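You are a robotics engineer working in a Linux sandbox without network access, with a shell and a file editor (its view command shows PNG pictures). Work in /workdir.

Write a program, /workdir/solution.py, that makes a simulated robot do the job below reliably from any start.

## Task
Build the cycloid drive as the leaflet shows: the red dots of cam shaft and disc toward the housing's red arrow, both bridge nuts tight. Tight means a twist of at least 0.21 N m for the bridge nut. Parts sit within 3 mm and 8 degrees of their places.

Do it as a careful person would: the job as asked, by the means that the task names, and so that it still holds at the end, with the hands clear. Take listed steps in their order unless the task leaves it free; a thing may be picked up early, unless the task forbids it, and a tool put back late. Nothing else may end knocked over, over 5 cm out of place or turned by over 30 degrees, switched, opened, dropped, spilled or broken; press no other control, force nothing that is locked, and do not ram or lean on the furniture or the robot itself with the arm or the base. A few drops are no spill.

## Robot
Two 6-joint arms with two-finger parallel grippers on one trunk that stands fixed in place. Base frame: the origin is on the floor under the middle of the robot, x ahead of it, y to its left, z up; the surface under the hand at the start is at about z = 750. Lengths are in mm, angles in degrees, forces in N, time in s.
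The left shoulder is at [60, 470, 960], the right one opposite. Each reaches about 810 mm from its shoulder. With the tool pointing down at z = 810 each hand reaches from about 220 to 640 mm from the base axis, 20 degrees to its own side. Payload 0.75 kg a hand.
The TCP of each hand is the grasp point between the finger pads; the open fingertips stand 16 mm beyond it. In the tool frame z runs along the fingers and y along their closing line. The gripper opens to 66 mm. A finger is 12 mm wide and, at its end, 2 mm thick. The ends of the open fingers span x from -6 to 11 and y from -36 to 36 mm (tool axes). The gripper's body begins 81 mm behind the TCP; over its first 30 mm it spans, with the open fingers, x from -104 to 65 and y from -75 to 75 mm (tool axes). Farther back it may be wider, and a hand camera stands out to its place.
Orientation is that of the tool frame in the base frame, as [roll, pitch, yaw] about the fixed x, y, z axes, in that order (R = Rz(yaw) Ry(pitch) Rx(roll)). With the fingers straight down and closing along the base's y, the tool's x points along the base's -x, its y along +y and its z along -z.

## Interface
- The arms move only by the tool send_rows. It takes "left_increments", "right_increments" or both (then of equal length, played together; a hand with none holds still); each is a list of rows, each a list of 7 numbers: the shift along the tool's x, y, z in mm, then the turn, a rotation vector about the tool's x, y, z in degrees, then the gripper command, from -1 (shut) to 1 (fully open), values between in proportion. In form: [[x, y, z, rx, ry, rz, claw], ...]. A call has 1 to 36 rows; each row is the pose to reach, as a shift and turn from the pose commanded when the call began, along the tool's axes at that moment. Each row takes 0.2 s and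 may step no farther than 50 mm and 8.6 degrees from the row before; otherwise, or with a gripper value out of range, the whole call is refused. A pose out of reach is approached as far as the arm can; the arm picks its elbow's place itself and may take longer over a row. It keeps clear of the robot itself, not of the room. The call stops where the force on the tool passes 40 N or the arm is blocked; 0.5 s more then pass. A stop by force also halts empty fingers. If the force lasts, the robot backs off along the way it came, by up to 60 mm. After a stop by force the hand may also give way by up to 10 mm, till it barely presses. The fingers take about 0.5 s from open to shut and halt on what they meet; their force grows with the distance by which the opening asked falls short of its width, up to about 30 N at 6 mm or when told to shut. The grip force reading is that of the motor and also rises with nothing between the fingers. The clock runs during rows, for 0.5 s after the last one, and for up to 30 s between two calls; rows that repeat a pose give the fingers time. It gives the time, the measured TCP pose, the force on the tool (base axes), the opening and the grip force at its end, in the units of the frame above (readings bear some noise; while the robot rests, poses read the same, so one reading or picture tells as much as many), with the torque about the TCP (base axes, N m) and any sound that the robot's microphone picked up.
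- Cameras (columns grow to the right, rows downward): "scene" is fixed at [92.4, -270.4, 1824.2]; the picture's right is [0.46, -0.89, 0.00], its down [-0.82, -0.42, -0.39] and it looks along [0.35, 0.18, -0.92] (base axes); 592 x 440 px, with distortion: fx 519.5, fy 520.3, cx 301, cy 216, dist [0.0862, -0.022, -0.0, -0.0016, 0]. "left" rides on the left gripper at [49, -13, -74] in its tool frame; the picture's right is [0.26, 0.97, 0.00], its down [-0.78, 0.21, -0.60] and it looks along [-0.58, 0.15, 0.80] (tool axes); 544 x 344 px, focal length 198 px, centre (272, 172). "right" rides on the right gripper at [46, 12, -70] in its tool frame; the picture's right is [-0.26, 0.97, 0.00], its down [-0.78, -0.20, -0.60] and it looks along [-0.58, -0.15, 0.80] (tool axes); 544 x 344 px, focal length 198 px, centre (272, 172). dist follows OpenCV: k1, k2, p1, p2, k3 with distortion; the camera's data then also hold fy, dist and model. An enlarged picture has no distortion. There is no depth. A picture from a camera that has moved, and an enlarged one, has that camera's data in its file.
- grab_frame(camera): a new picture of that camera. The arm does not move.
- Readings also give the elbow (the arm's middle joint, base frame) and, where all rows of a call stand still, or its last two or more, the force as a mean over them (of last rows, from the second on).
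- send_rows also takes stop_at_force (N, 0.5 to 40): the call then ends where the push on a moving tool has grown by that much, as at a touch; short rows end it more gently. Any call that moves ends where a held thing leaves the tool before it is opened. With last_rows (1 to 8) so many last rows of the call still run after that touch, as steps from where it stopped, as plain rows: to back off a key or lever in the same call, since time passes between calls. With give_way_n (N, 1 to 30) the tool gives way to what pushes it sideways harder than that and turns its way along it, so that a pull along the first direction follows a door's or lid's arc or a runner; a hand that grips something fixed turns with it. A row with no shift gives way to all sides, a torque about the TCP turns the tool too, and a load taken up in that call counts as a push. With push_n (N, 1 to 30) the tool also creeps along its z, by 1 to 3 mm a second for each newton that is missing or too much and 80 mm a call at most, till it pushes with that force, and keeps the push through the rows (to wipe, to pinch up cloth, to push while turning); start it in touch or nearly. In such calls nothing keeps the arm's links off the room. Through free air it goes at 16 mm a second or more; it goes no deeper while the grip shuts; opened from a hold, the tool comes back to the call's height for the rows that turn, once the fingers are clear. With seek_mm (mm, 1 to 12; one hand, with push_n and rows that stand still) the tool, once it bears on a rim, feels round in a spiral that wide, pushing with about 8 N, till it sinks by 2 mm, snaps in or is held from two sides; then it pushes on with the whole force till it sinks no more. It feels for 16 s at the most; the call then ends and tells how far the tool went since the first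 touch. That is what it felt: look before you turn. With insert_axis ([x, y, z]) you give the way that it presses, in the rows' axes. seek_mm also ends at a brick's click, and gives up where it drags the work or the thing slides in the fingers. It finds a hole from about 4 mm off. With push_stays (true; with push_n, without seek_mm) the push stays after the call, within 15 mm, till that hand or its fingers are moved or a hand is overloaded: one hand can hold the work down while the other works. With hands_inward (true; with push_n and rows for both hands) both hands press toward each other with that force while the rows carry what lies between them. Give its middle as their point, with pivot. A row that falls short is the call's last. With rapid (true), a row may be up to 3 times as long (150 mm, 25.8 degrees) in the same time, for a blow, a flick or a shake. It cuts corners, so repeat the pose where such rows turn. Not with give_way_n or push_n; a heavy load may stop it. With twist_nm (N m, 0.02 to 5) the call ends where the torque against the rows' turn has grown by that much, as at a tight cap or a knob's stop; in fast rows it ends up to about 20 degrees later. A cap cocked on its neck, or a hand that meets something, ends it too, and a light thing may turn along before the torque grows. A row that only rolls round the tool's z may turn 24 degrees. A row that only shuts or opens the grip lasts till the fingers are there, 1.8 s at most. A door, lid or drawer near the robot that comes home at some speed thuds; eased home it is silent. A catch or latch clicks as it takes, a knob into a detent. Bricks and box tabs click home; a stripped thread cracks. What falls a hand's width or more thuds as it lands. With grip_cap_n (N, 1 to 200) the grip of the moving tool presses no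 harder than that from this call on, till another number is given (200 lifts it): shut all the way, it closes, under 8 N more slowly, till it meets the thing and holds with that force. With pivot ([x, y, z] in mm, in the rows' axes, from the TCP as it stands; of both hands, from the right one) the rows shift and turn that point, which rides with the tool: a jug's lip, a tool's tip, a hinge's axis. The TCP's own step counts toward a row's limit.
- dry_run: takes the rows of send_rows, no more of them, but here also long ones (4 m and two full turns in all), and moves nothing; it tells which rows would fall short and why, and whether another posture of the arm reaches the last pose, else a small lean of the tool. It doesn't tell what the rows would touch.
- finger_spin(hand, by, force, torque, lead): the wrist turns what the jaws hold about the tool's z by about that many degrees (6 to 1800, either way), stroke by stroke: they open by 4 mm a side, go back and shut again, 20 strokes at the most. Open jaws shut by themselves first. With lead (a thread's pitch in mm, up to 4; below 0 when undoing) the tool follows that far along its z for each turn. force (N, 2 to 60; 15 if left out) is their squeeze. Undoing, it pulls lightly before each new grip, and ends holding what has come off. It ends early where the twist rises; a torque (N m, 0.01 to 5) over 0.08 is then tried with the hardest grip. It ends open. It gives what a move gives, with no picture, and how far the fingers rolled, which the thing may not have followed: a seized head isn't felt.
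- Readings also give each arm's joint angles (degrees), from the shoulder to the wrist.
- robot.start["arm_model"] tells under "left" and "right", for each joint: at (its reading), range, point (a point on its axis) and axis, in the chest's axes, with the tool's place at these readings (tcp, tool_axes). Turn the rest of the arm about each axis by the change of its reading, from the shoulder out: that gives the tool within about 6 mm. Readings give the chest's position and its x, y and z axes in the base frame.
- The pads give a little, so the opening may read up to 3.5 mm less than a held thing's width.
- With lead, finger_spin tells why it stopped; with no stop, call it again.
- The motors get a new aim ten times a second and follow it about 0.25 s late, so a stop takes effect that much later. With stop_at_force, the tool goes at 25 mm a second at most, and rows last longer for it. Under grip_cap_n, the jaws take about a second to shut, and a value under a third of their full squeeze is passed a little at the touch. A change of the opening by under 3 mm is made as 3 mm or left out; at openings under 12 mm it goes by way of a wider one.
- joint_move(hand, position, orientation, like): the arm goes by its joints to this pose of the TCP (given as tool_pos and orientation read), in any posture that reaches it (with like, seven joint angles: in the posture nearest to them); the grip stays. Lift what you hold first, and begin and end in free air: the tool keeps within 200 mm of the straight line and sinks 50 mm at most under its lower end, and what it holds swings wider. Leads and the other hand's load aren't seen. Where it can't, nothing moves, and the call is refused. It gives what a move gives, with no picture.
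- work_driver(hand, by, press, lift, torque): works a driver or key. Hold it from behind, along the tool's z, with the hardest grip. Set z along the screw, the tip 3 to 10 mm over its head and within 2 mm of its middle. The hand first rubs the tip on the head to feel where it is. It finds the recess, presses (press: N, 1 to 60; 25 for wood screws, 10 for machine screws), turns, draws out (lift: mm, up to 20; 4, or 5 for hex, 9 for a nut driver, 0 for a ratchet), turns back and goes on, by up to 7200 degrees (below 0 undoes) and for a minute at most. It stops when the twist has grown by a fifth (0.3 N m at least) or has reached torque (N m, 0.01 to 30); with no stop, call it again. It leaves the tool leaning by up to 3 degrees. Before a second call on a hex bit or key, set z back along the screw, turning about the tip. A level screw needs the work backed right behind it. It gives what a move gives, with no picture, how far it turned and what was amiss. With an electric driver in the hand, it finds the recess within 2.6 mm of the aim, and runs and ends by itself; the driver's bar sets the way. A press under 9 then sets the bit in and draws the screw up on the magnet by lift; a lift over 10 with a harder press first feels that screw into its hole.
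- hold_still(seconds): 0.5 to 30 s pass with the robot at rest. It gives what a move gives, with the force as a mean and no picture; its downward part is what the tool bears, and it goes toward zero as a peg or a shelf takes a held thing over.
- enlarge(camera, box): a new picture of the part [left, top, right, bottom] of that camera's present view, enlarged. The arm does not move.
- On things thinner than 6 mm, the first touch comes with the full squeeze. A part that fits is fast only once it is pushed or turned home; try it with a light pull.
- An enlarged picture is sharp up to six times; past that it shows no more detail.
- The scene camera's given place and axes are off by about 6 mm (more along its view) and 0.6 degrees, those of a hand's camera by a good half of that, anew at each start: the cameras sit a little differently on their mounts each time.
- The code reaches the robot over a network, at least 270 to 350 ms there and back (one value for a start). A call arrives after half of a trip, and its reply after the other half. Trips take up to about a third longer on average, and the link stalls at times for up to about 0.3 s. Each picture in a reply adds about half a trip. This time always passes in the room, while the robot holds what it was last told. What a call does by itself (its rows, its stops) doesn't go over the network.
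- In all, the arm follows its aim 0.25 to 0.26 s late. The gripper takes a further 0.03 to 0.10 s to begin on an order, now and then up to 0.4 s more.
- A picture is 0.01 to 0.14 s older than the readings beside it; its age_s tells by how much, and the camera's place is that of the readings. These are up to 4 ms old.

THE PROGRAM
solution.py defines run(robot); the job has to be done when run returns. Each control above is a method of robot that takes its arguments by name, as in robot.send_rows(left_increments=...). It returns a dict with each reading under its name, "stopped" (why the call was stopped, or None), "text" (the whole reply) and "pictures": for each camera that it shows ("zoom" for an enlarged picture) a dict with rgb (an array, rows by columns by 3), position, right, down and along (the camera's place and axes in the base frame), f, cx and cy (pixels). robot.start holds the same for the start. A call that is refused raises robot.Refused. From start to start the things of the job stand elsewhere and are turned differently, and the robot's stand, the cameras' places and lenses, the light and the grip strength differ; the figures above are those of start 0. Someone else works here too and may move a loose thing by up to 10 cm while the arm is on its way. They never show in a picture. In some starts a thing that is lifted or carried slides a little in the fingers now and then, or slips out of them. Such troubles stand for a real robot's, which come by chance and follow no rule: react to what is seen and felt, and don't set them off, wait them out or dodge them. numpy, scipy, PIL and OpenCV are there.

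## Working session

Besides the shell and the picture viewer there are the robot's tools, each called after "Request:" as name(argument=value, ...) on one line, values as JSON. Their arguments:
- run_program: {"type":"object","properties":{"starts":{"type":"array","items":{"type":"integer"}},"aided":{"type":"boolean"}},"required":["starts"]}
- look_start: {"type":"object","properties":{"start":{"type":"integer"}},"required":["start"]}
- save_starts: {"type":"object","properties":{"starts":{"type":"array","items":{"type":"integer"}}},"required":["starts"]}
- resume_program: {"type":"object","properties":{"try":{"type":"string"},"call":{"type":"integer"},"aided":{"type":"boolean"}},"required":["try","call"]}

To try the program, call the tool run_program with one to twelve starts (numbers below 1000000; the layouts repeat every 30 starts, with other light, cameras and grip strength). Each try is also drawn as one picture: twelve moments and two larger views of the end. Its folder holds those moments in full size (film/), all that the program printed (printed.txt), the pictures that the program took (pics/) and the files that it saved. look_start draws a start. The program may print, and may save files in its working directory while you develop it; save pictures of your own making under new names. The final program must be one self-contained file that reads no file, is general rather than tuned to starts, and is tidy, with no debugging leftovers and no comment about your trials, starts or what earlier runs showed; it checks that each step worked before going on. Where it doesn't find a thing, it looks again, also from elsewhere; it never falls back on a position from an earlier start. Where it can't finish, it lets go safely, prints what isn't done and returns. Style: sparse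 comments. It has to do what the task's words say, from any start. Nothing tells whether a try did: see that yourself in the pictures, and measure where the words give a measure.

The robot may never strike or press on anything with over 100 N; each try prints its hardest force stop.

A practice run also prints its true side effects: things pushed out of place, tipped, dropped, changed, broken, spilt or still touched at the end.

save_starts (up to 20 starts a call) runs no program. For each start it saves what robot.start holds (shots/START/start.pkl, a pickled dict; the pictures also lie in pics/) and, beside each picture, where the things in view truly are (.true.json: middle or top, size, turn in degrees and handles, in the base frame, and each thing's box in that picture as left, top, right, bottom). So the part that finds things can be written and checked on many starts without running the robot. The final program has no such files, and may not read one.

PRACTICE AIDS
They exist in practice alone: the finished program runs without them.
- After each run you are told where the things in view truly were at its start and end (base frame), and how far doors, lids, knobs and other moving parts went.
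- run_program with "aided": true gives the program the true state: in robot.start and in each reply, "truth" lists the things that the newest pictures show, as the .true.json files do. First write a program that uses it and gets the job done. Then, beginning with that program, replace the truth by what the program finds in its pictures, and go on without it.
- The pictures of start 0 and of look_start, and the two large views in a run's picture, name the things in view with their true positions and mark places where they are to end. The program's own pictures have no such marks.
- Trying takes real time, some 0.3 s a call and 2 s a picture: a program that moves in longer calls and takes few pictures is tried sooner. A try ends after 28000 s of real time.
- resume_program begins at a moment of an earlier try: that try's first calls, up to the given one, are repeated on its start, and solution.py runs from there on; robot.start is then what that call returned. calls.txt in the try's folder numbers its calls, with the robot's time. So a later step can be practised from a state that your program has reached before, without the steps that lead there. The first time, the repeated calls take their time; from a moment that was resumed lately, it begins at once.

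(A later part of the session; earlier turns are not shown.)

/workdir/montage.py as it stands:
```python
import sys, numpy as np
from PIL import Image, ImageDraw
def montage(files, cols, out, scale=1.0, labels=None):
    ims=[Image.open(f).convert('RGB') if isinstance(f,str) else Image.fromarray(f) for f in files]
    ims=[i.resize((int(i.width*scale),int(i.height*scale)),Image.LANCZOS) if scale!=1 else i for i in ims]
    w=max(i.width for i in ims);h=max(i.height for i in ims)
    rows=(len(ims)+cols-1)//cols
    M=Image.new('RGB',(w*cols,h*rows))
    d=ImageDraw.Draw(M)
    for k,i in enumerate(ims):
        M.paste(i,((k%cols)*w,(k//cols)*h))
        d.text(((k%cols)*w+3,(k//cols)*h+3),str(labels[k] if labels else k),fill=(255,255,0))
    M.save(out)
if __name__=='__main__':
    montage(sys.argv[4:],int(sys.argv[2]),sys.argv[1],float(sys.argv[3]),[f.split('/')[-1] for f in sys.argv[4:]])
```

Request:
run_program(starts=[0], aided=true)

```text
start 0: the program ran to its end; ended at 22 s after 11 calls; force stops 0; side effects: none; picture: runs/005_start0/film.png
truly, at the start (base frame, mm): drive housing middle [417.0, -135.0, 786.0], turned 105.0 degrees; ring pin middle [338.0, 223.0, 771.0], turned 4.0 degrees; ring pin middle [370.0, 236.0, 771.0], turned 165.0 degrees; ring pin middle [317.0, 99.0, 756.0], turned 90.0 degrees; ring pin middle [390.0, 181.0, 771.0], turned 94.0 degrees; ring pin middle [551.0, 241.0, 771.0], turned -51.0 degrees; ring pin middle [364.0, 193.0, 771.0], turned 157.0 degrees; ring pin middle [533.0, 150.0, 771.0], turned -48.0 degrees; ring pin middle [486.0, 133.0, 771.0], turned -25.0 degrees; ring pin middle [485.0, 287.0, 756.0], turned -41.0 degrees; cam shaft middle [582.0, 11.0, 778.0], turned -148.0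 degrees; bronze bush middle [321.0, 23.0, 764.0], turned 68.0 degrees; lobed disc middle [440.0, -310.0, 767.0], turned 47.0 degrees; output flange middle [426.0, -539.0, 779.0], turned 78.0 degrees; bridge plate middle [524.0, -442.0, 770.0], turned -95.0 degrees; bridge nut middle [432.0, 121.0, 765.0], turned 123.0 degrees
truly, at the end (base frame, mm): drive housing middle [417.0, -135.0, 786.0], turned 105.0 degrees; ring pin middle [338.0, 223.0, 771.0], turned 4.0 degrees; ring pin middle [370.0, 236.0, 771.0], turned 165.0 degrees; ring pin middle [317.0, 99.0, 756.0], turned 90.0 degrees; ring pin middle [390.0, 181.0, 771.0], turned 94.0 degrees; ring pin middle [551.0, 241.0, 771.0], turned -51.0 degrees; ring pin middle [364.0, 193.0, 771.0], turned 157.0 degrees; ring pin middle [533.0, 150.0, 771.0], turned -48.0 degrees; ring pin middle [486.0, 133.0, 771.0], turned -25.0 degrees; ring pin middle [485.0, 287.0, 756.0], turned -41.0 degrees; cam shaft middle [582.0, 11.0, 778.0], turned -148.0 degrees; bronze bush middle [321.0, 23.0, 764.0], turned 68.0 degrees; lobed disc middle [440.0, -310.0, 767.0], turned 47.0 degrees; output flange middle [426.0, -539.0, 779.0], turned 78.0 degrees; bridge plate middle [524.0, -442.0, 770.0], turned -95.0 degrees; bridge nut middle [432.0, 121.0, 765.0], turned 123.0 degrees
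t_orientation', 'right_ft_force', 'right_mean force', 'right_ft_torque', 'right_opening', 'right_grasp_force', 'right_joint angles', 'right_elbow', "right joints allow a turn about the tool's z of", 'chest position', 'chest axes', 'truth', 'pictures']) dict_keys([])
[{'name': 'drive housing', 'centre': [417.0, -135.0, 786.0], 'size': [170.0, 132.0, 71.0], 'yaw': 105.0, 'tilt': 0, 'foot_top_z': [750.0, 821.0]}, {'name': 'ring pin', 'centre': [338.0, 223.0, 771.0], 'size': [12.0, 12.0, 26.0], 'yaw': 4.0, 'tilt': 0, 'foot_top_z': [758.0, 784.0]}, {'name': 'ring pin', 'centre': [370.0, 236.0, 771.0], 'size': [12.0, 12.0, 26.0], 'yaw': 165.0, 'tilt': 0, 'foot_top_z': [758.0, 784.0]}, {'name': 'ring pin', 'centre': [317.0, 99.0, 756.0], 'size': [12.0, 12.0, 26.0], 'yaw': 90.0, 'tilt': 90, 'foot_top_z': [749.0, 763.0]}, {'name': 'ring pin', 'centre': [390.0, 181.0, 771.0], 'size': [12.0, 12.0, 26.0], 'yaw': 94.0, 'tilt': 0, 'foot_top_z': [758.0, 784.0]}, {'name': 'ring pin', 'centre': [551.0, 241.0, 771.0], 'size': [12.0, 12.0, 26.0], 'yaw': -51.0, 'tilt': 0, 'foot_top_z': [758.0, 784.0]}, {'name': 'ring pin', 'centre': [364.0, 193.0, 771.0], 'size': [12.0, 12.0, 26.0], 'yaw': 157.0, 'tilt': 0, 'foot_top_z': [758.0, 784.0]}, {'name': 'ring pin', 'centre': [533.0, 150.0, 771.0], 'size': [12.0, 12.0, 26.0], 'yaw': -48.0, 'tilt': 0, 'foot_top_z': [758.0, 784.0]}, {'name': 'ring pin', 'centre': [486.0, 133.0, 771.0], 'size': [12.0, 12.0, 26.0], 'yaw': -25.0, 'tilt': 0, 'foot_top_z': [758.0, 784.0]}, {'name': 'ring pin', 'centre': [485.0, 287.0, 756.0], 'size': [12.0, 12.0, 26.0], 'yaw': -41.0, 'tilt': 90, 'foot_top_z': [750.0, 762.0]}, {'name': 'cam shaft', 'centre': [582.0, 11.0, 778.0], 'size': [18.0, 18.0, 56.0], 'yaw': -148.0, 'tilt': 0, 'foot_top_z': [750.0, 806.0]}, {'name':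 'bronze bush', 'centre': [321.0, 23.0, 764.0], 'size': [30.0, 30.0, 19.0], 'yaw': 68.0, 'tilt': 21, 'foot_top_z': [747.0, 781.0]}, {'name': 'lobed disc', 'centre': [440.0, -310.0, 767.0], 'size': [78.0, 78.0, 20.0], 'yaw': 47.0, 'tilt': 11, 'foot_top_z': [747.0, 788.0]}, {'name': 'output flange', 'centre': [426.0, -539.0, 779.0], 'size': [72.0, 72.0, 43.0], 'yaw': 78.0, 'tilt': 0, 'foot_top_z': [758.0, 801.0]}, {'name': 'bridge plate', 'centre': [524.0, -442.0, 770.0], 'size': [160.0, 46.0, 10.0], 'yaw': -95.0, 'tilt': 0, 'foot_top_z': [765.0, 775.0]}, {'name': 'bridge nut', 'centre': [432.0, 121.0, 765.0], 'size': [31.0, 31.0, 15.0], 'yaw': 123.0, 'tilt': 0, 'foot_top_z': [758.0, 773.0]}]
```

```bash
cd /workdir; d=$(ls -d runs/*| tail -1); ls $d $d/pics; cat $d/calls.txt; cat $d/printed.txt
```

```text
runs/005_start0:
calls.txt
film
film.png
pics
printed.txt
solution.py

runs/005_start0/pics:
000_left.json
000_left.png
000_right.json
000_right.png
000_scene.json
000_scene.png
006_left.json
006_left.png
007_zoom.json
007_zoom.png
1 1.1 s send_rows
2 3.3 s send_rows
3 4.6 s hold_still
4 15.4 s hold_still
5 15.8 s grab_frame
6 16.2 s enlarge
7 16.7 s dry_run
8 18.1 s joint_move
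9 19.1 s joint_move
10 20.3 s joint_move
11 21.8 s send_rows
/workdir/runs/005_start0 ['.link', 'solution.py', 'printed.txt', 'pics'] 2
1.053856372833252 time_s: 1.1
left_tool_pos: [326.5, 132.2, 994.8]
left_orientation: [179.4, -0.7, 179.8]
left_ft_force: [-3.6, 3.6, -2.0]
left_mean force: [-3.31, 3.95, -2.43]
left_ft_torque: [-0.14, -0.19, 0.03]
left_opening: 65.9
left_grasp_force: 0.0
left_joint angles: [51.7, 15.2, 0.0, 82.3, 0.2, 83.4, 51.4]
left_elbow: [145.0, 363.0, 1233.9]
right_tool_pos: [337.8, -98.2, 970.1]
right_orientation: [-179.2, -0.5, -179.8]
right_ft_force: [-2.8, -3.3, -2.3]
right_mean force: [-2.4, -3.68, -1.96]
right_ft_torque: [0.1, -0.08, -0.01]
right_opening: 65.9
right_grasp_force: 0.0
right_joint angles: [53.2, 22.7, 0.0, 75.6, 0.0, 82.6, 53.0]
right_elbow: [162.0, -332.8, 1214.0]
left joints allow a turn about the tool's z of: [220.0, -120.0]
chest position: [0.1, 0.0, 960.0]
chest axes: [[1.0, 0.0, 0.0], [0.0, 1.0, 0.0], [0.0, 0.0, 1.0]] dict_keys(['stopped', 'text', 'time_s', 'left_tool_pos', 'left_orientation', 'left_ft_force', 'left_mean force', 'left_ft_torque', 'left_opening', 'left_grasp_force', 'left_joint angles', 'left_elbow', 'right_tool_pos', 'right_orientation', 'right_ft_force', 'right_mean force', 'right_ft_torque', 'right_opening', 'right_grasp_force', 'right_joint angles', 'right_elbow', "left joints allow a turn about the tool's z of", 'chest position', 'chest axes', 'truth', 'pictures']) dict_keys([])
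2.1517581939697266 time_s: 3.3
left_tool_pos: [329.7, 270.0, 993.9]
left_orientation: [179.2, -1.3, 179.9]
left_ft_force: [6.4, -4.7, 1.5]
left_ft_torque: [0.18, 0.15, -0.03]
left_opening: 65.9
left_grasp_force: 0.1
left_joint angles: [36.5, -2.0, 0.0, 105.2, 0.2, 78.4, 36.3]
left_elbow: [99.1, 441.0, 1262.0]
right_tool_pos: [338.7, -97.5, 940.1]
right_orientation: [-179.7, -0.2, -179.8]
right_ft_force: [0.6, 1.3, 2.3]
right_ft_torque: [-0.13, 0.12, 0.0]
right_opening: 65.9
right_grasp_force: 0.1
right_joint angles: [53.2, 23.6, 0.0, 80.1, 0.0, 76.7, 53.0]
right_elbow: [165.1, -330.1, 1211.0]
left joints allow a turn about the tool's z of: [210.0, -130.0]
right joints allow a turn about the tool's z of: [120.0, -220.0]
chest position: [0.1, 0.0, 960.0]
chest axes: [[1.0, 0.0, 0.0], [0.0, 1.0, 0.0], [0.0, 0.0, 1.0]] dict_keys(['stopped', 'text', 'time_s', 'left_tool_pos', 'left_orientation', 'left_ft_force', 'left_ft_torque', 'left_opening', 'left_grasp_force', 'left_joint angles', 'left_elbow', 'right_tool_pos', 'right_orientation', 'right_ft_force', 'right_ft_torque', 'right_opening', 'right_grasp_force', 'right_joint angles', 'right_elbow', "left joints allow a turn about the tool's z of", "right joints allow a turn about the tool's z of", 'chest position', 'chest axes', 'truth', 'pictures']) dict_keys([])
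1.080911636352539 time_s: 4.6
left_tool_pos: [329.2, 270.3, 994.4]
left_orientation: [179.3, -1.3, 179.9]
left_ft_force: [5.7, -5.0, 1.7]
left_mean force: [6.52, -5.18, 1.49]
left_ft_torque: [0.16, 0.04, 0.0]
left_opening: 65.9
left_grasp_force: 0.1
left_joint angles: [36.5, -2.2, 0.0, 105.3, 0.2, 78.3, 36.2]
left_elbow: [99.1, 441.0, 1262.0]
right_tool_pos: [338.6, -97.6, 939.7]
right_orientation: [-179.7, -0.2, -179.8]
right_ft_force: [-0.1, 1.4, 2.8]
right_mean force: [0.65, 0.66, 2.91]
right_ft_torque: [-0.13, 0.06, 0.02]
right_opening: 65.9
right_grasp_force: 0.0
right_joint angles: [53.2, 23.6, 0.0, 80.1, 0.0, 76.6, 53.0]
right_elbow: [165.1, -330.1, 1211.0]
chest position: [0.1, 0.0, 960.0]
chest axes: [[1.0, 0.0, 0.0], [0.0, 1.0, 0.0], [0.0, 0.0, 1.0]] dict_keys(['stopped', 'text', 'time_s', 'left_tool_pos', 'left_orientation', 'left_ft_force', 'left_mean force', 'left_ft_torque', 'left_opening', 'left_grasp_force', 'left_joint angles', 'left_elbow', 'right_tool_pos', 'right_orientation', 'right_ft_force', 'right_mean force', 'right_ft_torque', 'right_opening', 'right_grasp_force', 'right_joint angles', 'right_elbow', 'chest position', 'chest axes', 'truth', 'pictures']) dict_keys([])
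9.156854391098022 time_s: 15.4
left_tool_pos: [328.7, 270.9, 994.3]
left_orientation: [179.3, -1.2, 179.9]
left_ft_force: [4.3, -3.3, 1.2]
left_mean force: [4.6, -3.63, 0.57]
left_ft_torque: [0.1, 0.02, 0.02]
left_opening: 65.9
left_grasp_force: 0.0
left_joint angles: [36.4, -2.4, 0.0, 105.5, 0.2, 78.3, 36.2]
left_elbow: [98.0, 441.9, 1262.1]
right_tool_pos: [338.1, -98.2, 937.7]
right_orientation: [-179.5, -0.3, -179.8]
right_ft_force: [-0.4, -0.4, 1.7]
right_mean force: [-0.02, -0.02, 2.2]
right_ft_torque: [-0.08, 0.09, 0.0]
right_opening: 65.9
right_grasp_force: 0.0
right_joint angles: [53.2, 23.8, 0.0, 80.3, 0.0, 76.5, 53.0]
right_elbow: [165.0, -329.1, 1211.1]
chest position: [0.1, 0.0, 960.0]
chest axes: [[1.0, 0.0, 0.0], [0.0, 1.0, 0.0], [0.0, 0.0, 1.0]] dict_keys(['stopped', 'text', 'time_s', 'left_tool_pos', 'left_orientation', 'left_ft_force', 'left_mean force', 'left_ft_torque', 'left_opening', 'left_grasp_force', 'left_joint angles', 'left_elbow', 'right_tool_pos', 'right_orientation', 'right_ft_force', 'right_mean force', 'right_ft_torque', 'right_opening', 'right_grasp_force', 'right_joint angles', 'right_elbow', 'chest position', 'chest axes', 'truth', 'pictures']) dict_keys([])
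1.4758248329162598 taken dict_keys(['stopped', 'text', 'taken', 'truth', 'pictures']) dict_keys(['left'])
1.0016191005706787 5.44 times; it has an f, cx and cy of its own dict_keys(['stopped', 'text', '5.44 times; it has an f, cx and cy of its own', 'truth', 'pictures']) dict_keys(['zoom'])
0.7077221870422363 left hand would fall short: row 2 (row 2: the arm would meet the other arm; short by 430.0 mm and 0.0 degrees; no clear posture reaches the last pose from here) dict_keys(['stopped', 'text', 'left hand would fall short', 'truth', 'pictures']) dict_keys([])
1.3696823120117188 time_s: 18.1
left_tool_pos: [349.1, 300.2, 899.8]
left_orientation: [-180.0, -0.2, -180.0]
left_ft_force: [0.3, -0.1, 2.6]
left_ft_torque: [0.02, 0.2, 0.03]
left_opening: 65.9
left_grasp_force: 0.0
left_joint angles: [30.4, 3.9, 0.0, 117.4, 0.2, 59.0, 30.2]
left_elbow: [128.9, 430.0, 1255.0]
right_tool_pos: [338.0, -98.3, 937.3]
right_orientation: [-179.4, -0.4, -179.8]
right_ft_force: [-0.8, -0.3, 1.3]
right_ft_torque: [-0.08, 0.06, 0.04]
right_opening: 65.9
right_grasp_force: 0.0
right_joint angles: [53.2, 23.8, 0.0, 80.4, 0.0, 76.5, 53.0]
right_elbow: [165.0, -328.9, 1210.1]
chest position: [0.1, 0.0, 960.0]
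chest axes: [[1.0, 0.0, 0.0], [0.0, 1.0, 0.0], [0.0, 0.0, 1.0]] dict_keys(['stopped', 'text', 'time_s', 'left_tool_pos', 'left_orientation', 'left_ft_force', 'left_ft_torque', 'left_opening', 'left_grasp_force', 'left_joint angles', 'left_elbow', 'right_tool_pos', 'right_orientation', 'right_ft_force', 'right_ft_torque', 'right_opening', 'right_grasp_force', 'right_joint angles', 'right_elbow', 'chest position', 'chest axes', 'truth', 'pictures']) dict_keys([])
0.9230070114135742 time_s: 19.1
left_tool_pos: [348.6, 300.6, 896.8]
left_orientation: [179.8, -0.5, -180.0]
left_ft_force: [-1.9, 1.3, 1.2]
left_ft_torque: [-0.04, 0.02, 0.07]
left_opening: 65.9
left_grasp_force: 0.0
left_joint angles: [30.3, 4.3, 0.0, 117.6, 0.1, 58.7, 30.2]
left_elbow: [129.9, 429.0, 1254.9]
right_tool_pos: [338.0, -98.3, 937.2]
right_orientation: [-179.4, -0.4, -179.8]
right_ft_force: [0.3, -1.1, 1.4]
right_ft_torque: [-0.05, 0.03, -0.01]
right_opening: 65.9
right_grasp_force: 0.0
right_joint angles: [53.2, 23.8, 0.0, 80.4, 0.0, 76.5, 53.0]
right_elbow: [165.0, -328.9, 1210.1]
chest position: [0.1, 0.0, 960.0]
chest axes: [[1.0, 0.0, 0.0], [0.0, 1.0, 0.0], [0.0, 0.0, 1.0]] dict_keys(['stopped', 'text', 'time_s', 'left_tool_pos', 'left_orientation', 'left_ft_force', 'left_ft_torque', 'left_opening', 'left_grasp_force', 'left_joint angles', 'left_elbow', 'right_tool_pos', 'right_orientation', 'right_ft_force', 'right_ft_torque', 'right_opening', 'right_grasp_force', 'right_joint angles', 'right_elbow', 'chest position', 'chest axes', 'truth', 'pictures']) dict_keys([])
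1.184483289718628 time_s: 20.3
left_tool_pos: [348.7, 300.6, 896.8]
left_orientation: [179.8, -0.5, -180.0]
left_ft_force: [-2.9, 1.6, 0.5]
left_ft_torque: [-0.04, 0.02, 0.03]
left_opening: 65.9
left_grasp_force: 0.1
left_joint angles: [30.3, 4.3, 0.0, 117.6, 0.1, 58.7, 30.2]
left_elbow: [130.8, 429.2, 1255.2]
right_tool_pos: [400.7, -137.0, 878.0]
right_orientation: [-179.8, -0.2, 179.7]
right_ft_force: [1.0, 0.2, 2.5]
right_ft_torque: [-0.08, 0.14, -0.01]
right_opening: 65.9
right_grasp_force: 0.1
right_joint angles: [44.3, 29.6, 0.0, 82.8, 0.0, 68.0, 44.6]
right_elbow: [203.1, -330.1, 1192.0]
chest position: [0.1, 0.0, 960.0]
chest axes: [[1.0, 0.0, 0.0], [0.0, 1.0, 0.0], [0.0, 0.0, 1.0]] dict_keys(['stopped', 'text', 'time_s', 'left_tool_pos', 'left_orientation', 'left_ft_force', 'left_ft_torque', 'left_opening', 'left_grasp_force', 'left_joint angles', 'left_elbow', 'right_tool_pos', 'right_orientation', 'right_ft_force', 'right_ft_torque', 'right_opening', 'right_grasp_force', 'right_joint angles', 'right_elbow', 'chest position', 'chest axes', 'truth', 'pictures']) dict_keys([])
1.317152738571167 time_s: 21.8
left_tool_pos: [348.8, 300.6, 896.7]
left_orientation: [179.8, -0.5, -180.0]
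left_ft_force: [-3.1, 1.2, 0.3]
left_mean force: [-2.88, 1.29, 1.1]
left_ft_torque: [-0.07, 0.03, 0.05]
left_opening: 65.9
left_grasp_force: 0.1
left_joint angles: [30.3, 4.3, 0.0, 117.6, 0.1, 58.7, 30.2]
left_elbow: [130.8, 429.2, 1255.2]
right_tool_pos: [399.7, -136.9, 875.7]
right_orientation: [-179.5, -0.4, 179.9]
right_ft_force: [1.1, 1.6, 2.7]
right_mean force: [0.34, 0.19, 2.4]
right_ft_torque: [-0.1, 0.15, 0.0]
right_opening: 0.0
right_grasp_force: 23.5
right_joint angles: [44.5, 29.8, 0.0, 82.8, -0.1, 68.0, 44.6]
right_elbow: [203.1, -328.8, 1191.1]
right joints allow a turn about the tool's z of: [130.0, -220.0]
chest position: [0.1, 0.0, 960.0]
chest axes: [[1.0, 0.0, 0.0], [0.0, 1.0, 0.0], [0.0, 0.0, 1.0]] dict_keys(['stopped', 'text', 'time_s', 'left_tool_pos', 'left_orientation', 'left_ft_force', 'left_mean force', 'left_ft_torque', 'left_opening', 'left_grasp_force', 'left_joint angles', 'left_elbow', 'right_tool_pos', 'right_orientation', 'right_ft_force', 'right_mean force', 'right_ft_torque', 'right_opening', 'right_grasp_force', 'right_joint angles', 'right_elbow', "right joints allow a turn about the tool's z of", 'chest position', 'chest axes', 'truth', 'pictures']) dict_keys([])
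[{'name': 'drive housing', 'centre': [417.0, -135.0, 786.0], 'size': [170.0, 132.0, 71.0], 'yaw': 105.0, 'tilt': 0, 'foot_top_z': [750.0, 821.0]}, {'name': 'ring pin', 'centre': [338.0, 223.0, 771.0], 'size': [12.0, 12.0, 26.0], 'yaw': 4.0, 'tilt': 0, 'foot_top_z': [758.0, 784.0]}, {'name': 'ring pin', 'centre': [370.0, 236.0, 771.0], 'size': [12.0, 12.0, 26.0], 'yaw': 165.0, 'tilt': 0, 'foot_top_z': [758.0, 784.0]}, {'name': 'ring pin', 'centre': [317.0, 99.0, 756.0], 'size': [12.0, 12.0, 26.0], 'yaw': 90.0, 'tilt': 90, 'foot_top_z': [749.0, 763.0]}, {'name': 'ring pin', 'centre': [390.0, 181.0, 771.0], 'size': [12.0, 12.0, 26.0], 'yaw': 94.0, 'tilt': 0, 'foot_top_z': [758.0, 784.0]}, {'name': 'ring pin', 'centre': [551.0, 241.0, 771.0], 'size': [12.0, 12.0, 26.0], 'yaw': -51.0, 'tilt': 0, 'foot_top_z': [758.0, 784.0]}, {'name': 'ring pin', 'centre': [364.0, 193.0, 771.0], 'size': [12.0, 12.0, 26.0], 'yaw': 157.0, 'tilt': 0, 'foot_top_z': [758.0, 784.0]}, {'name': 'ring pin', 'centre': [533.0, 150.0, 771.0], 'size': [12.0, 12.0, 26.0], 'yaw': -48.0, 'tilt': 0, 'foot_top_z': [758.0, 784.0]}, {'name': 'ring pin', 'centre': [486.0, 133.0, 771.0], 'size': [12.0, 12.0, 26.0], 'yaw': -25.0, 'tilt': 0, 'foot_top_z': [758.0, 784.0]}, {'name': 'ring pin', 'centre': [485.0, 287.0, 756.0], 'size': [12.0, 12.0, 26.0], 'yaw': -41.0, 'tilt': 90, 'foot_top_z': [750.0, 762.0]}, {'name': 'cam shaft', 'centre': [582.0, 11.0, 778.0], 'size': [18.0, 18.0, 56.0], 'yaw': -148.0, 'tilt': 0, 'foot_top_z': [750.0, 806.0]}, {'name': 'bronze bush', 'centre': [321.0, 23.0, 764.0], 'size': [30.0, 30.0, 19.0], 'yaw': 68.0, 'tilt': 21, 'foot_top_z': [747.0, 781.0]}, {'name': 'lobed disc', 'centre': [440.0, -310.0, 767.0], 'size': [78.0, 78.0, 20.0], 'yaw': 47.0, 'tilt': 11, 'foot_top_z': [747.0, 788.0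]}, {'name': 'output flange', 'centre': [426.0, -539.0, 779.0], 'size': [72.0, 72.0, 43.0], 'yaw': 78.0, 'tilt': 0, 'foot_top_z': [758.0, 801.0]}, {'name': 'bridge plate', 'centre': [524.0, -442.0, 770.0], 'size': [160.0, 46.0, 10.0], 'yaw': -95.0, 'tilt': 0, 'foot_top_z': [765.0, 775.0]}, {'name': 'bridge nut', 'centre': [432.0, 121.0, 765.0], 'size': [31.0, 31.0, 15.0], 'yaw': 123.0, 'tilt': 0, 'foot_top_z': [758.0, 773.0]}]
```

```bash
cd /workdir; cat > dev.py <<'E'
import time, os, pickle
import numpy as np
from scipy.spatial.transform import Rotation as Ro
class Rec:
    def __init__(s, robot):
        s._r=robot; s.start=robot.start; s.Refused=robot.Refused; s._f=open('log.pkl','wb'); s._n=0
        s._dump('start',{},robot.start)
    def _dump(s,name,kw,r):
        import cv2
        r2={k:v for k,v in r.items() if k!='pictures'}
        r2['pictures']={c:{**{k:v for k,v in p.items() if k!='rgb'},'png':cv2.imencode('.png',p['rgb'])[1]} for c,p in r.get('pictures',{}).items()}
        pickle.dump((name,kw,r2,time.time()),s._f); s._f.flush()
    def __getattr__(s,name):
        def f(**kw):
            s._n+=1
            r=getattr(s._r,name)(**kw); s._dump(name,kw,r); return r
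        return f
def load(d):
    import cv2
    out=[]
    with open(os.path.join(d,'log.pkl'),'rb') as f:
        while True:
            try: e=pickle.load(f)
            except EOFError: break
            for p in e[2]['pictures'].values(): p['rgb']=cv2.imdecode(p.pop('png'),1)
            out.append(e)
    return out
E
cat > solution.py <<'E'
import sys; sys.path.insert(0,'/workdir')
from dev import *
def rot(yaw,tx=0,ty=0):
    return (Ro.from_euler('z',yaw,degrees=True)*Ro.from_euler('xyz',[180,0,180],degrees=True)*Ro.from_rotvec([tx,ty,0],degrees=True))
def run(robot):
    print('t0',time.time())
    robot=Rec(robot)
    H=[t for t in robot.start['truth'] if t['name']=='drive housing'][0]['centre']
    rng=np.random.default_rng(1)
    def go(h,p,R):
        return robot.joint_move(hand=h,position=list(map(float,p)),orientation=R.as_euler('xyz',degrees=True).tolist(),like=robot.start[h+'_joint angles'])
    go('left',[300,400,1000],rot(0))
    for h,s in (('right',-1),('left',1)):
        for k in range(14):
            yaw=-s*45+rng.uniform(-70,70); 
            R=rot(yaw,rng.uniform(-12,12),rng.uniform(-25,10))
            p=np.array([H[0],H[1],770])-R.apply([15,0,rng.uniform(100,150)])+rng.uniform(-15,15,3)*[1,1,0]
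            try: go(h,p,R)
            except robot.Refused as e: print(e); continue
            robot.hold_still(seconds=0.5)
            robot.grab_frame(camera=h)
            robot.enlarge(camera=h,box=[136,0,408,172])
            robot.hold_still(seconds=0.5)
        go(h,[300,s*400,1000],rot(0))
    print('t1',time.time())
E
```

```text
(no output)
```

Request:
run_program(starts=[0,1,2], aided=true)

```text
start 0: the program ran to its end; ended at 84 s after 87 calls; force stops 0; side effects: none; picture: runs/006_start0/film.png
truly, at the start (base frame, mm): drive housing middle [417.0, -135.0, 786.0], turned 105.0 degrees; ring pin middle [338.0, 223.0, 771.0], turned 4.0 degrees; ring pin middle [370.0, 236.0, 771.0], turned 165.0 degrees; ring pin middle [317.0, 99.0, 756.0], turned 90.0 degrees; ring pin middle [390.0, 181.0, 771.0], turned 94.0 degrees; ring pin middle [551.0, 241.0, 771.0], turned -51.0 degrees; ring pin middle [364.0, 193.0, 771.0], turned 157.0 degrees; ring pin middle [533.0, 150.0, 771.0], turned -48.0 degrees; ring pin middle [486.0, 133.0, 771.0], turned -25.0 degrees; ring pin middle [485.0, 287.0, 756.0], turned -41.0 degrees; cam shaft middle [582.0, 11.0, 778.0], turned -148.0 degrees; bronze bush middle [321.0, 23.0, 764.0], turned 68.0 degrees; lobed disc middle [440.0, -310.0, 767.0], turned 47.0 degrees; output flange middle [426.0, -539.0, 779.0], turned 78.0 degrees; bridge plate middle [524.0, -442.0, 770.0], turned -95.0 degrees; bridge nut middle [432.0, 121.0, 765.0], turned 123.0 degrees
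truly, at the end (base frame, mm): drive housing middle [417.0, -135.0, 786.0], turned 105.0 degrees; ring pin middle [338.0, 223.0, 771.0], turned 4.0 degrees; ring pin middle [370.0, 236.0, 771.0], turned 165.0 degrees; ring pin middle [317.0, 99.0, 756.0], turned 90.0 degrees; ring pin middle [390.0, 181.0, 771.0], turned 94.0 degrees; ring pin middle [551.0, 241.0, 771.0], turned -51.0 degrees; ring pin middle [364.0, 193.0, 771.0], turned 157.0 degrees; ring pin middle [533.0, 150.0, 771.0], turned -48.0 degrees; ring pin middle [486.0, 133.0, 771.0], turned -25.0 degrees; ring pin middle [485.0, 287.0, 756.0], turned -41.0 degrees; cam shaft middle [582.0, 11.0, 778.0], turned -148.0 degrees; bronze bush middle [321.0, 23.0, 764.0], turned 68.0 degrees; lobed disc middle [440.0, -310.0, 767.0], turned 47.0 degrees; output flange middle [426.0, -539.0, 779.0], turned 78.0 degrees; bridge plate middle [524.0, -442.0, 770.0], turned -95.0 degrees; bridge nut middle [432.0, 121.0, 765.0], turned 123.0 degrees
t0 1798139673.8911572
it found no way there; nothing moved
it found no way there; nothing moved
it found no way there; nothing moved
it found no way there; nothing moved
it found no way there; nothing moved
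it found no way there; nothing moved
it found no way there; nothing moved
it found no way there; nothing moved
it found no way there; nothing moved
it found no way there; nothing moved
it found no way there; nothing moved
it found no way there; nothing moved
it found no way there; nothing moved
it found no way there; nothing moved
t1 1798139760.963156

start 1: the program ran to its end; ended at 175 s after 139 calls; force stops 0; side effects: none; picture: runs/006_start1/film.png
truly, at the start (base frame, mm): drive housing middle [319.0, -23.0, 786.0], turned 32.0 degrees; ring pin middle [305.0, 189.0, 771.0], turned 20.0 degrees; ring pin middle [376.0, 291.0, 771.0], turned -170.0 degrees; ring pin middle [335.0, 377.0, 756.0], turned -5.0 degrees; ring pin middle [295.0, 374.0, 763.0], turned 26.0 degrees; ring pin middle [412.0, 278.0, 771.0], turned 144.0 degrees; ring pin middle [413.0, 322.0, 771.0], turned -168.0 degrees; ring pin middle [296.0, 312.0, 771.0], turned -64.0 degrees; ring pin middle [464.0, 367.0, 763.0], turned -117.0 degrees; ring pin middle [366.0, 208.0, 771.0], turned 176.0 degrees; cam shaft middle [468.0, 79.0, 759.0], turned -175.0 degrees; bronze bush middle [491.0, 169.0, 768.0], turned -78.0 degrees; lobed disc middle [338.0, -241.0, 767.0], turned -135.0 degrees; output flange middle [357.0, -431.0, 779.0], turned -82.0 degrees; bridge plate middle [478.0, -385.0, 770.0], turned -97.0 degrees; bridge nut middle [472.0, 299.0, 765.0], turned -113.0 degrees
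truly, at the end (base frame, mm): drive housing middle [319.0, -23.0, 786.0], turned 32.0 degrees; ring pin middle [305.0, 189.0, 771.0], turned 20.0 degrees; ring pin middle [376.0, 291.0, 771.0], turned -170.0 degrees; ring pin middle [335.0, 377.0, 756.0], turned -5.0 degrees; ring pin middle [295.0, 374.0, 763.0], turned 26.0 degrees; ring pin middle [412.0, 278.0, 771.0], turned 144.0 degrees; ring pin middle [413.0, 322.0, 771.0], turned -168.0 degrees; ring pin middle [296.0, 312.0, 771.0], turned -64.0 degrees; ring pin middle [464.0, 367.0, 763.0], turned -117.0 degrees; ring pin middle [366.0, 208.0, 771.0], turned 176.0 degrees; cam shaft middle [468.0, 79.0, 759.0], turned -175.0 degrees; bronze bush middle [491.0, 169.0, 768.0], turned -78.0 degrees; lobed disc middle [338.0, -241.0, 767.0], turned -135.0 degrees; output flange middle [357.0, -431.0, 779.0], turned -82.0 degrees; bridge plate middle [478.0, -385.0, 770.0], turned -97.0 degrees; bridge nut middle [472.0, 299.0, 765.0], turned -113.0 degrees
t0 1798139671.4675553
it found no way there; nothing moved
t1 1798139848.4034884

start 2: the program ran to its end; ended at 80 s after 87 calls; force stops 0; side effects: none; picture: runs/006_start2/film.png
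truly, at the start (base frame, mm): drive housing middle [388.0, -171.0, 786.0], turned 52.0 degrees; ring pin middle [339.0, 229.0, 771.0], turned -16.0 degrees; ring pin middle [269.0, 173.0, 756.0], turned -151.0 degrees; ring pin middle [323.0, 127.0, 771.0], turned -90.0 degrees; ring pin middle [390.0, 274.0, 763.0], turned 89.0 degrees; ring pin middle [452.0, 183.0, 771.0], turned -122.0 degrees; ring pin middle [402.0, 174.0, 771.0], turned 102.0 degrees; ring pin middle [283.0, 232.0, 771.0], turned -135.0 degrees; ring pin middle [488.0, 191.0, 771.0], turned -1.0 degrees; ring pin middle [386.0, 132.0, 771.0], turned 70.0 degrees; cam shaft middle [502.0, 301.0, 759.0], turned -3.0 degrees; bronze bush middle [526.0, 14.0, 764.0], turned -154.0 degrees; lobed disc middle [312.0, -361.0, 768.0], turned 60.0 degrees; output flange middle [362.0, -512.0, 779.0], turned 28.0 degrees; bridge plate middle [472.0, -423.0, 770.0], turned -89.0 degrees; bridge nut middle [459.0, 241.0, 765.0], turned 82.0 degrees
truly, at the end (base frame, mm): drive housing middle [388.0, -171.0, 786.0], turned 52.0 degrees; ring pin middle [339.0, 229.0, 771.0], turned -16.0 degrees; ring pin middle [269.0, 173.0, 756.0], turned -151.0 degrees; ring pin middle [323.0, 127.0, 771.0], turned -90.0 degrees; ring pin middle [390.0, 274.0, 763.0], turned 89.0 degrees; ring pin middle [452.0, 183.0, 771.0], turned -122.0 degrees; ring pin middle [402.0, 174.0, 771.0], turned 102.0 degrees; ring pin middle [283.0, 232.0, 771.0], turned -135.0 degrees; ring pin middle [488.0, 191.0, 771.0], turned -1.0 degrees; ring pin middle [386.0, 132.0, 771.0], turned 70.0 degrees; cam shaft middle [502.0, 301.0, 759.0], turned -3.0 degrees; bronze bush middle [526.0, 14.0, 764.0], turned -154.0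 degrees; lobed disc middle [312.0, -361.0, 768.0], turned 60.0 degrees; output flange middle [362.0, -512.0, 779.0], turned 28.0 degrees; bridge plate middle [472.0, -423.0, 770.0], turned -89.0 degrees; bridge nut middle [459.0, 241.0, 765.0], turned 82.0 degrees
t0 1798139671.4696784
it found no way there; nothing moved
it found no way there; nothing moved
it found no way there; nothing moved
it found no way there; nothing moved
it found no way there; nothing moved
it found no way there; nothing moved
it found no way there; nothing moved
it found no way there; nothing moved
it found no way there; nothing moved
it found no way there; nothing moved
it found no way there; nothing moved
it found no way there; nothing moved
it found no way there; nothing moved
it found no way there; nothing moved
t1 1798139755.2478707
```

```bash
cd /workdir; for d in $(ls -d runs/*| tail -3); do echo $d; tail -1 $d/calls.txt; cat $d/printed.txt; done
```

```text
runs/006_start0
73 83.8 s joint_move
t0 1798139673.8911572
it found no way there; nothing moved
it found no way there; nothing moved
it found no way there; nothing moved
it found no way there; nothing moved
it found no way there; nothing moved
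it found no way there; nothing moved
it found no way there; nothing moved
it found no way there; nothing moved
it found no way there; nothing moved
it found no way there; nothing moved
it found no way there; nothing moved
it found no way there; nothing moved
it found no way there; nothing moved
it found no way there; nothing moved
t1 1798139760.963156
runs/006_start1
138 174.3 s joint_move
t0 1798139671.4675553
it found no way there; nothing moved
t1 1798139848.4034884
runs/006_start2
73 79.4 s joint_move
t0 1798139671.4696784
it found no way there; nothing moved
it found no way there; nothing moved
it found no way there; nothing moved
it found no way there; nothing moved
it found no way there; nothing moved
it found no way there; nothing moved
it found no way there; nothing moved
it found no way there; nothing moved
it found no way there; nothing moved
it found no way there; nothing moved
it found no way there; nothing moved
it found no way there; nothing moved
it found no way there; nothing moved
it found no way there; nothing moved
t1 1798139755.2478707
```

```bash
cd /workdir; ls runs/006_start1/pics | head -20; python3 montage.py v/a.png 3 1 $(ls runs/006_start1/pics/*_right.png | sed -n 2,7p) $(ls runs/006_start1/pics/*_zoom.png | sed -n 1,6p)
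```

```text
000_left.json
000_left.png
000_right.json
000_right.png
000_scene.json
000_scene.png
005_right.json
005_right.png
006_zoom.json
006_zoom.png
011_right.json
011_right.png
012_zoom.json
012_zoom.png
017_right.json
017_right.png
018_zoom.json
018_zoom.png
023_right.json
023_right.png
```

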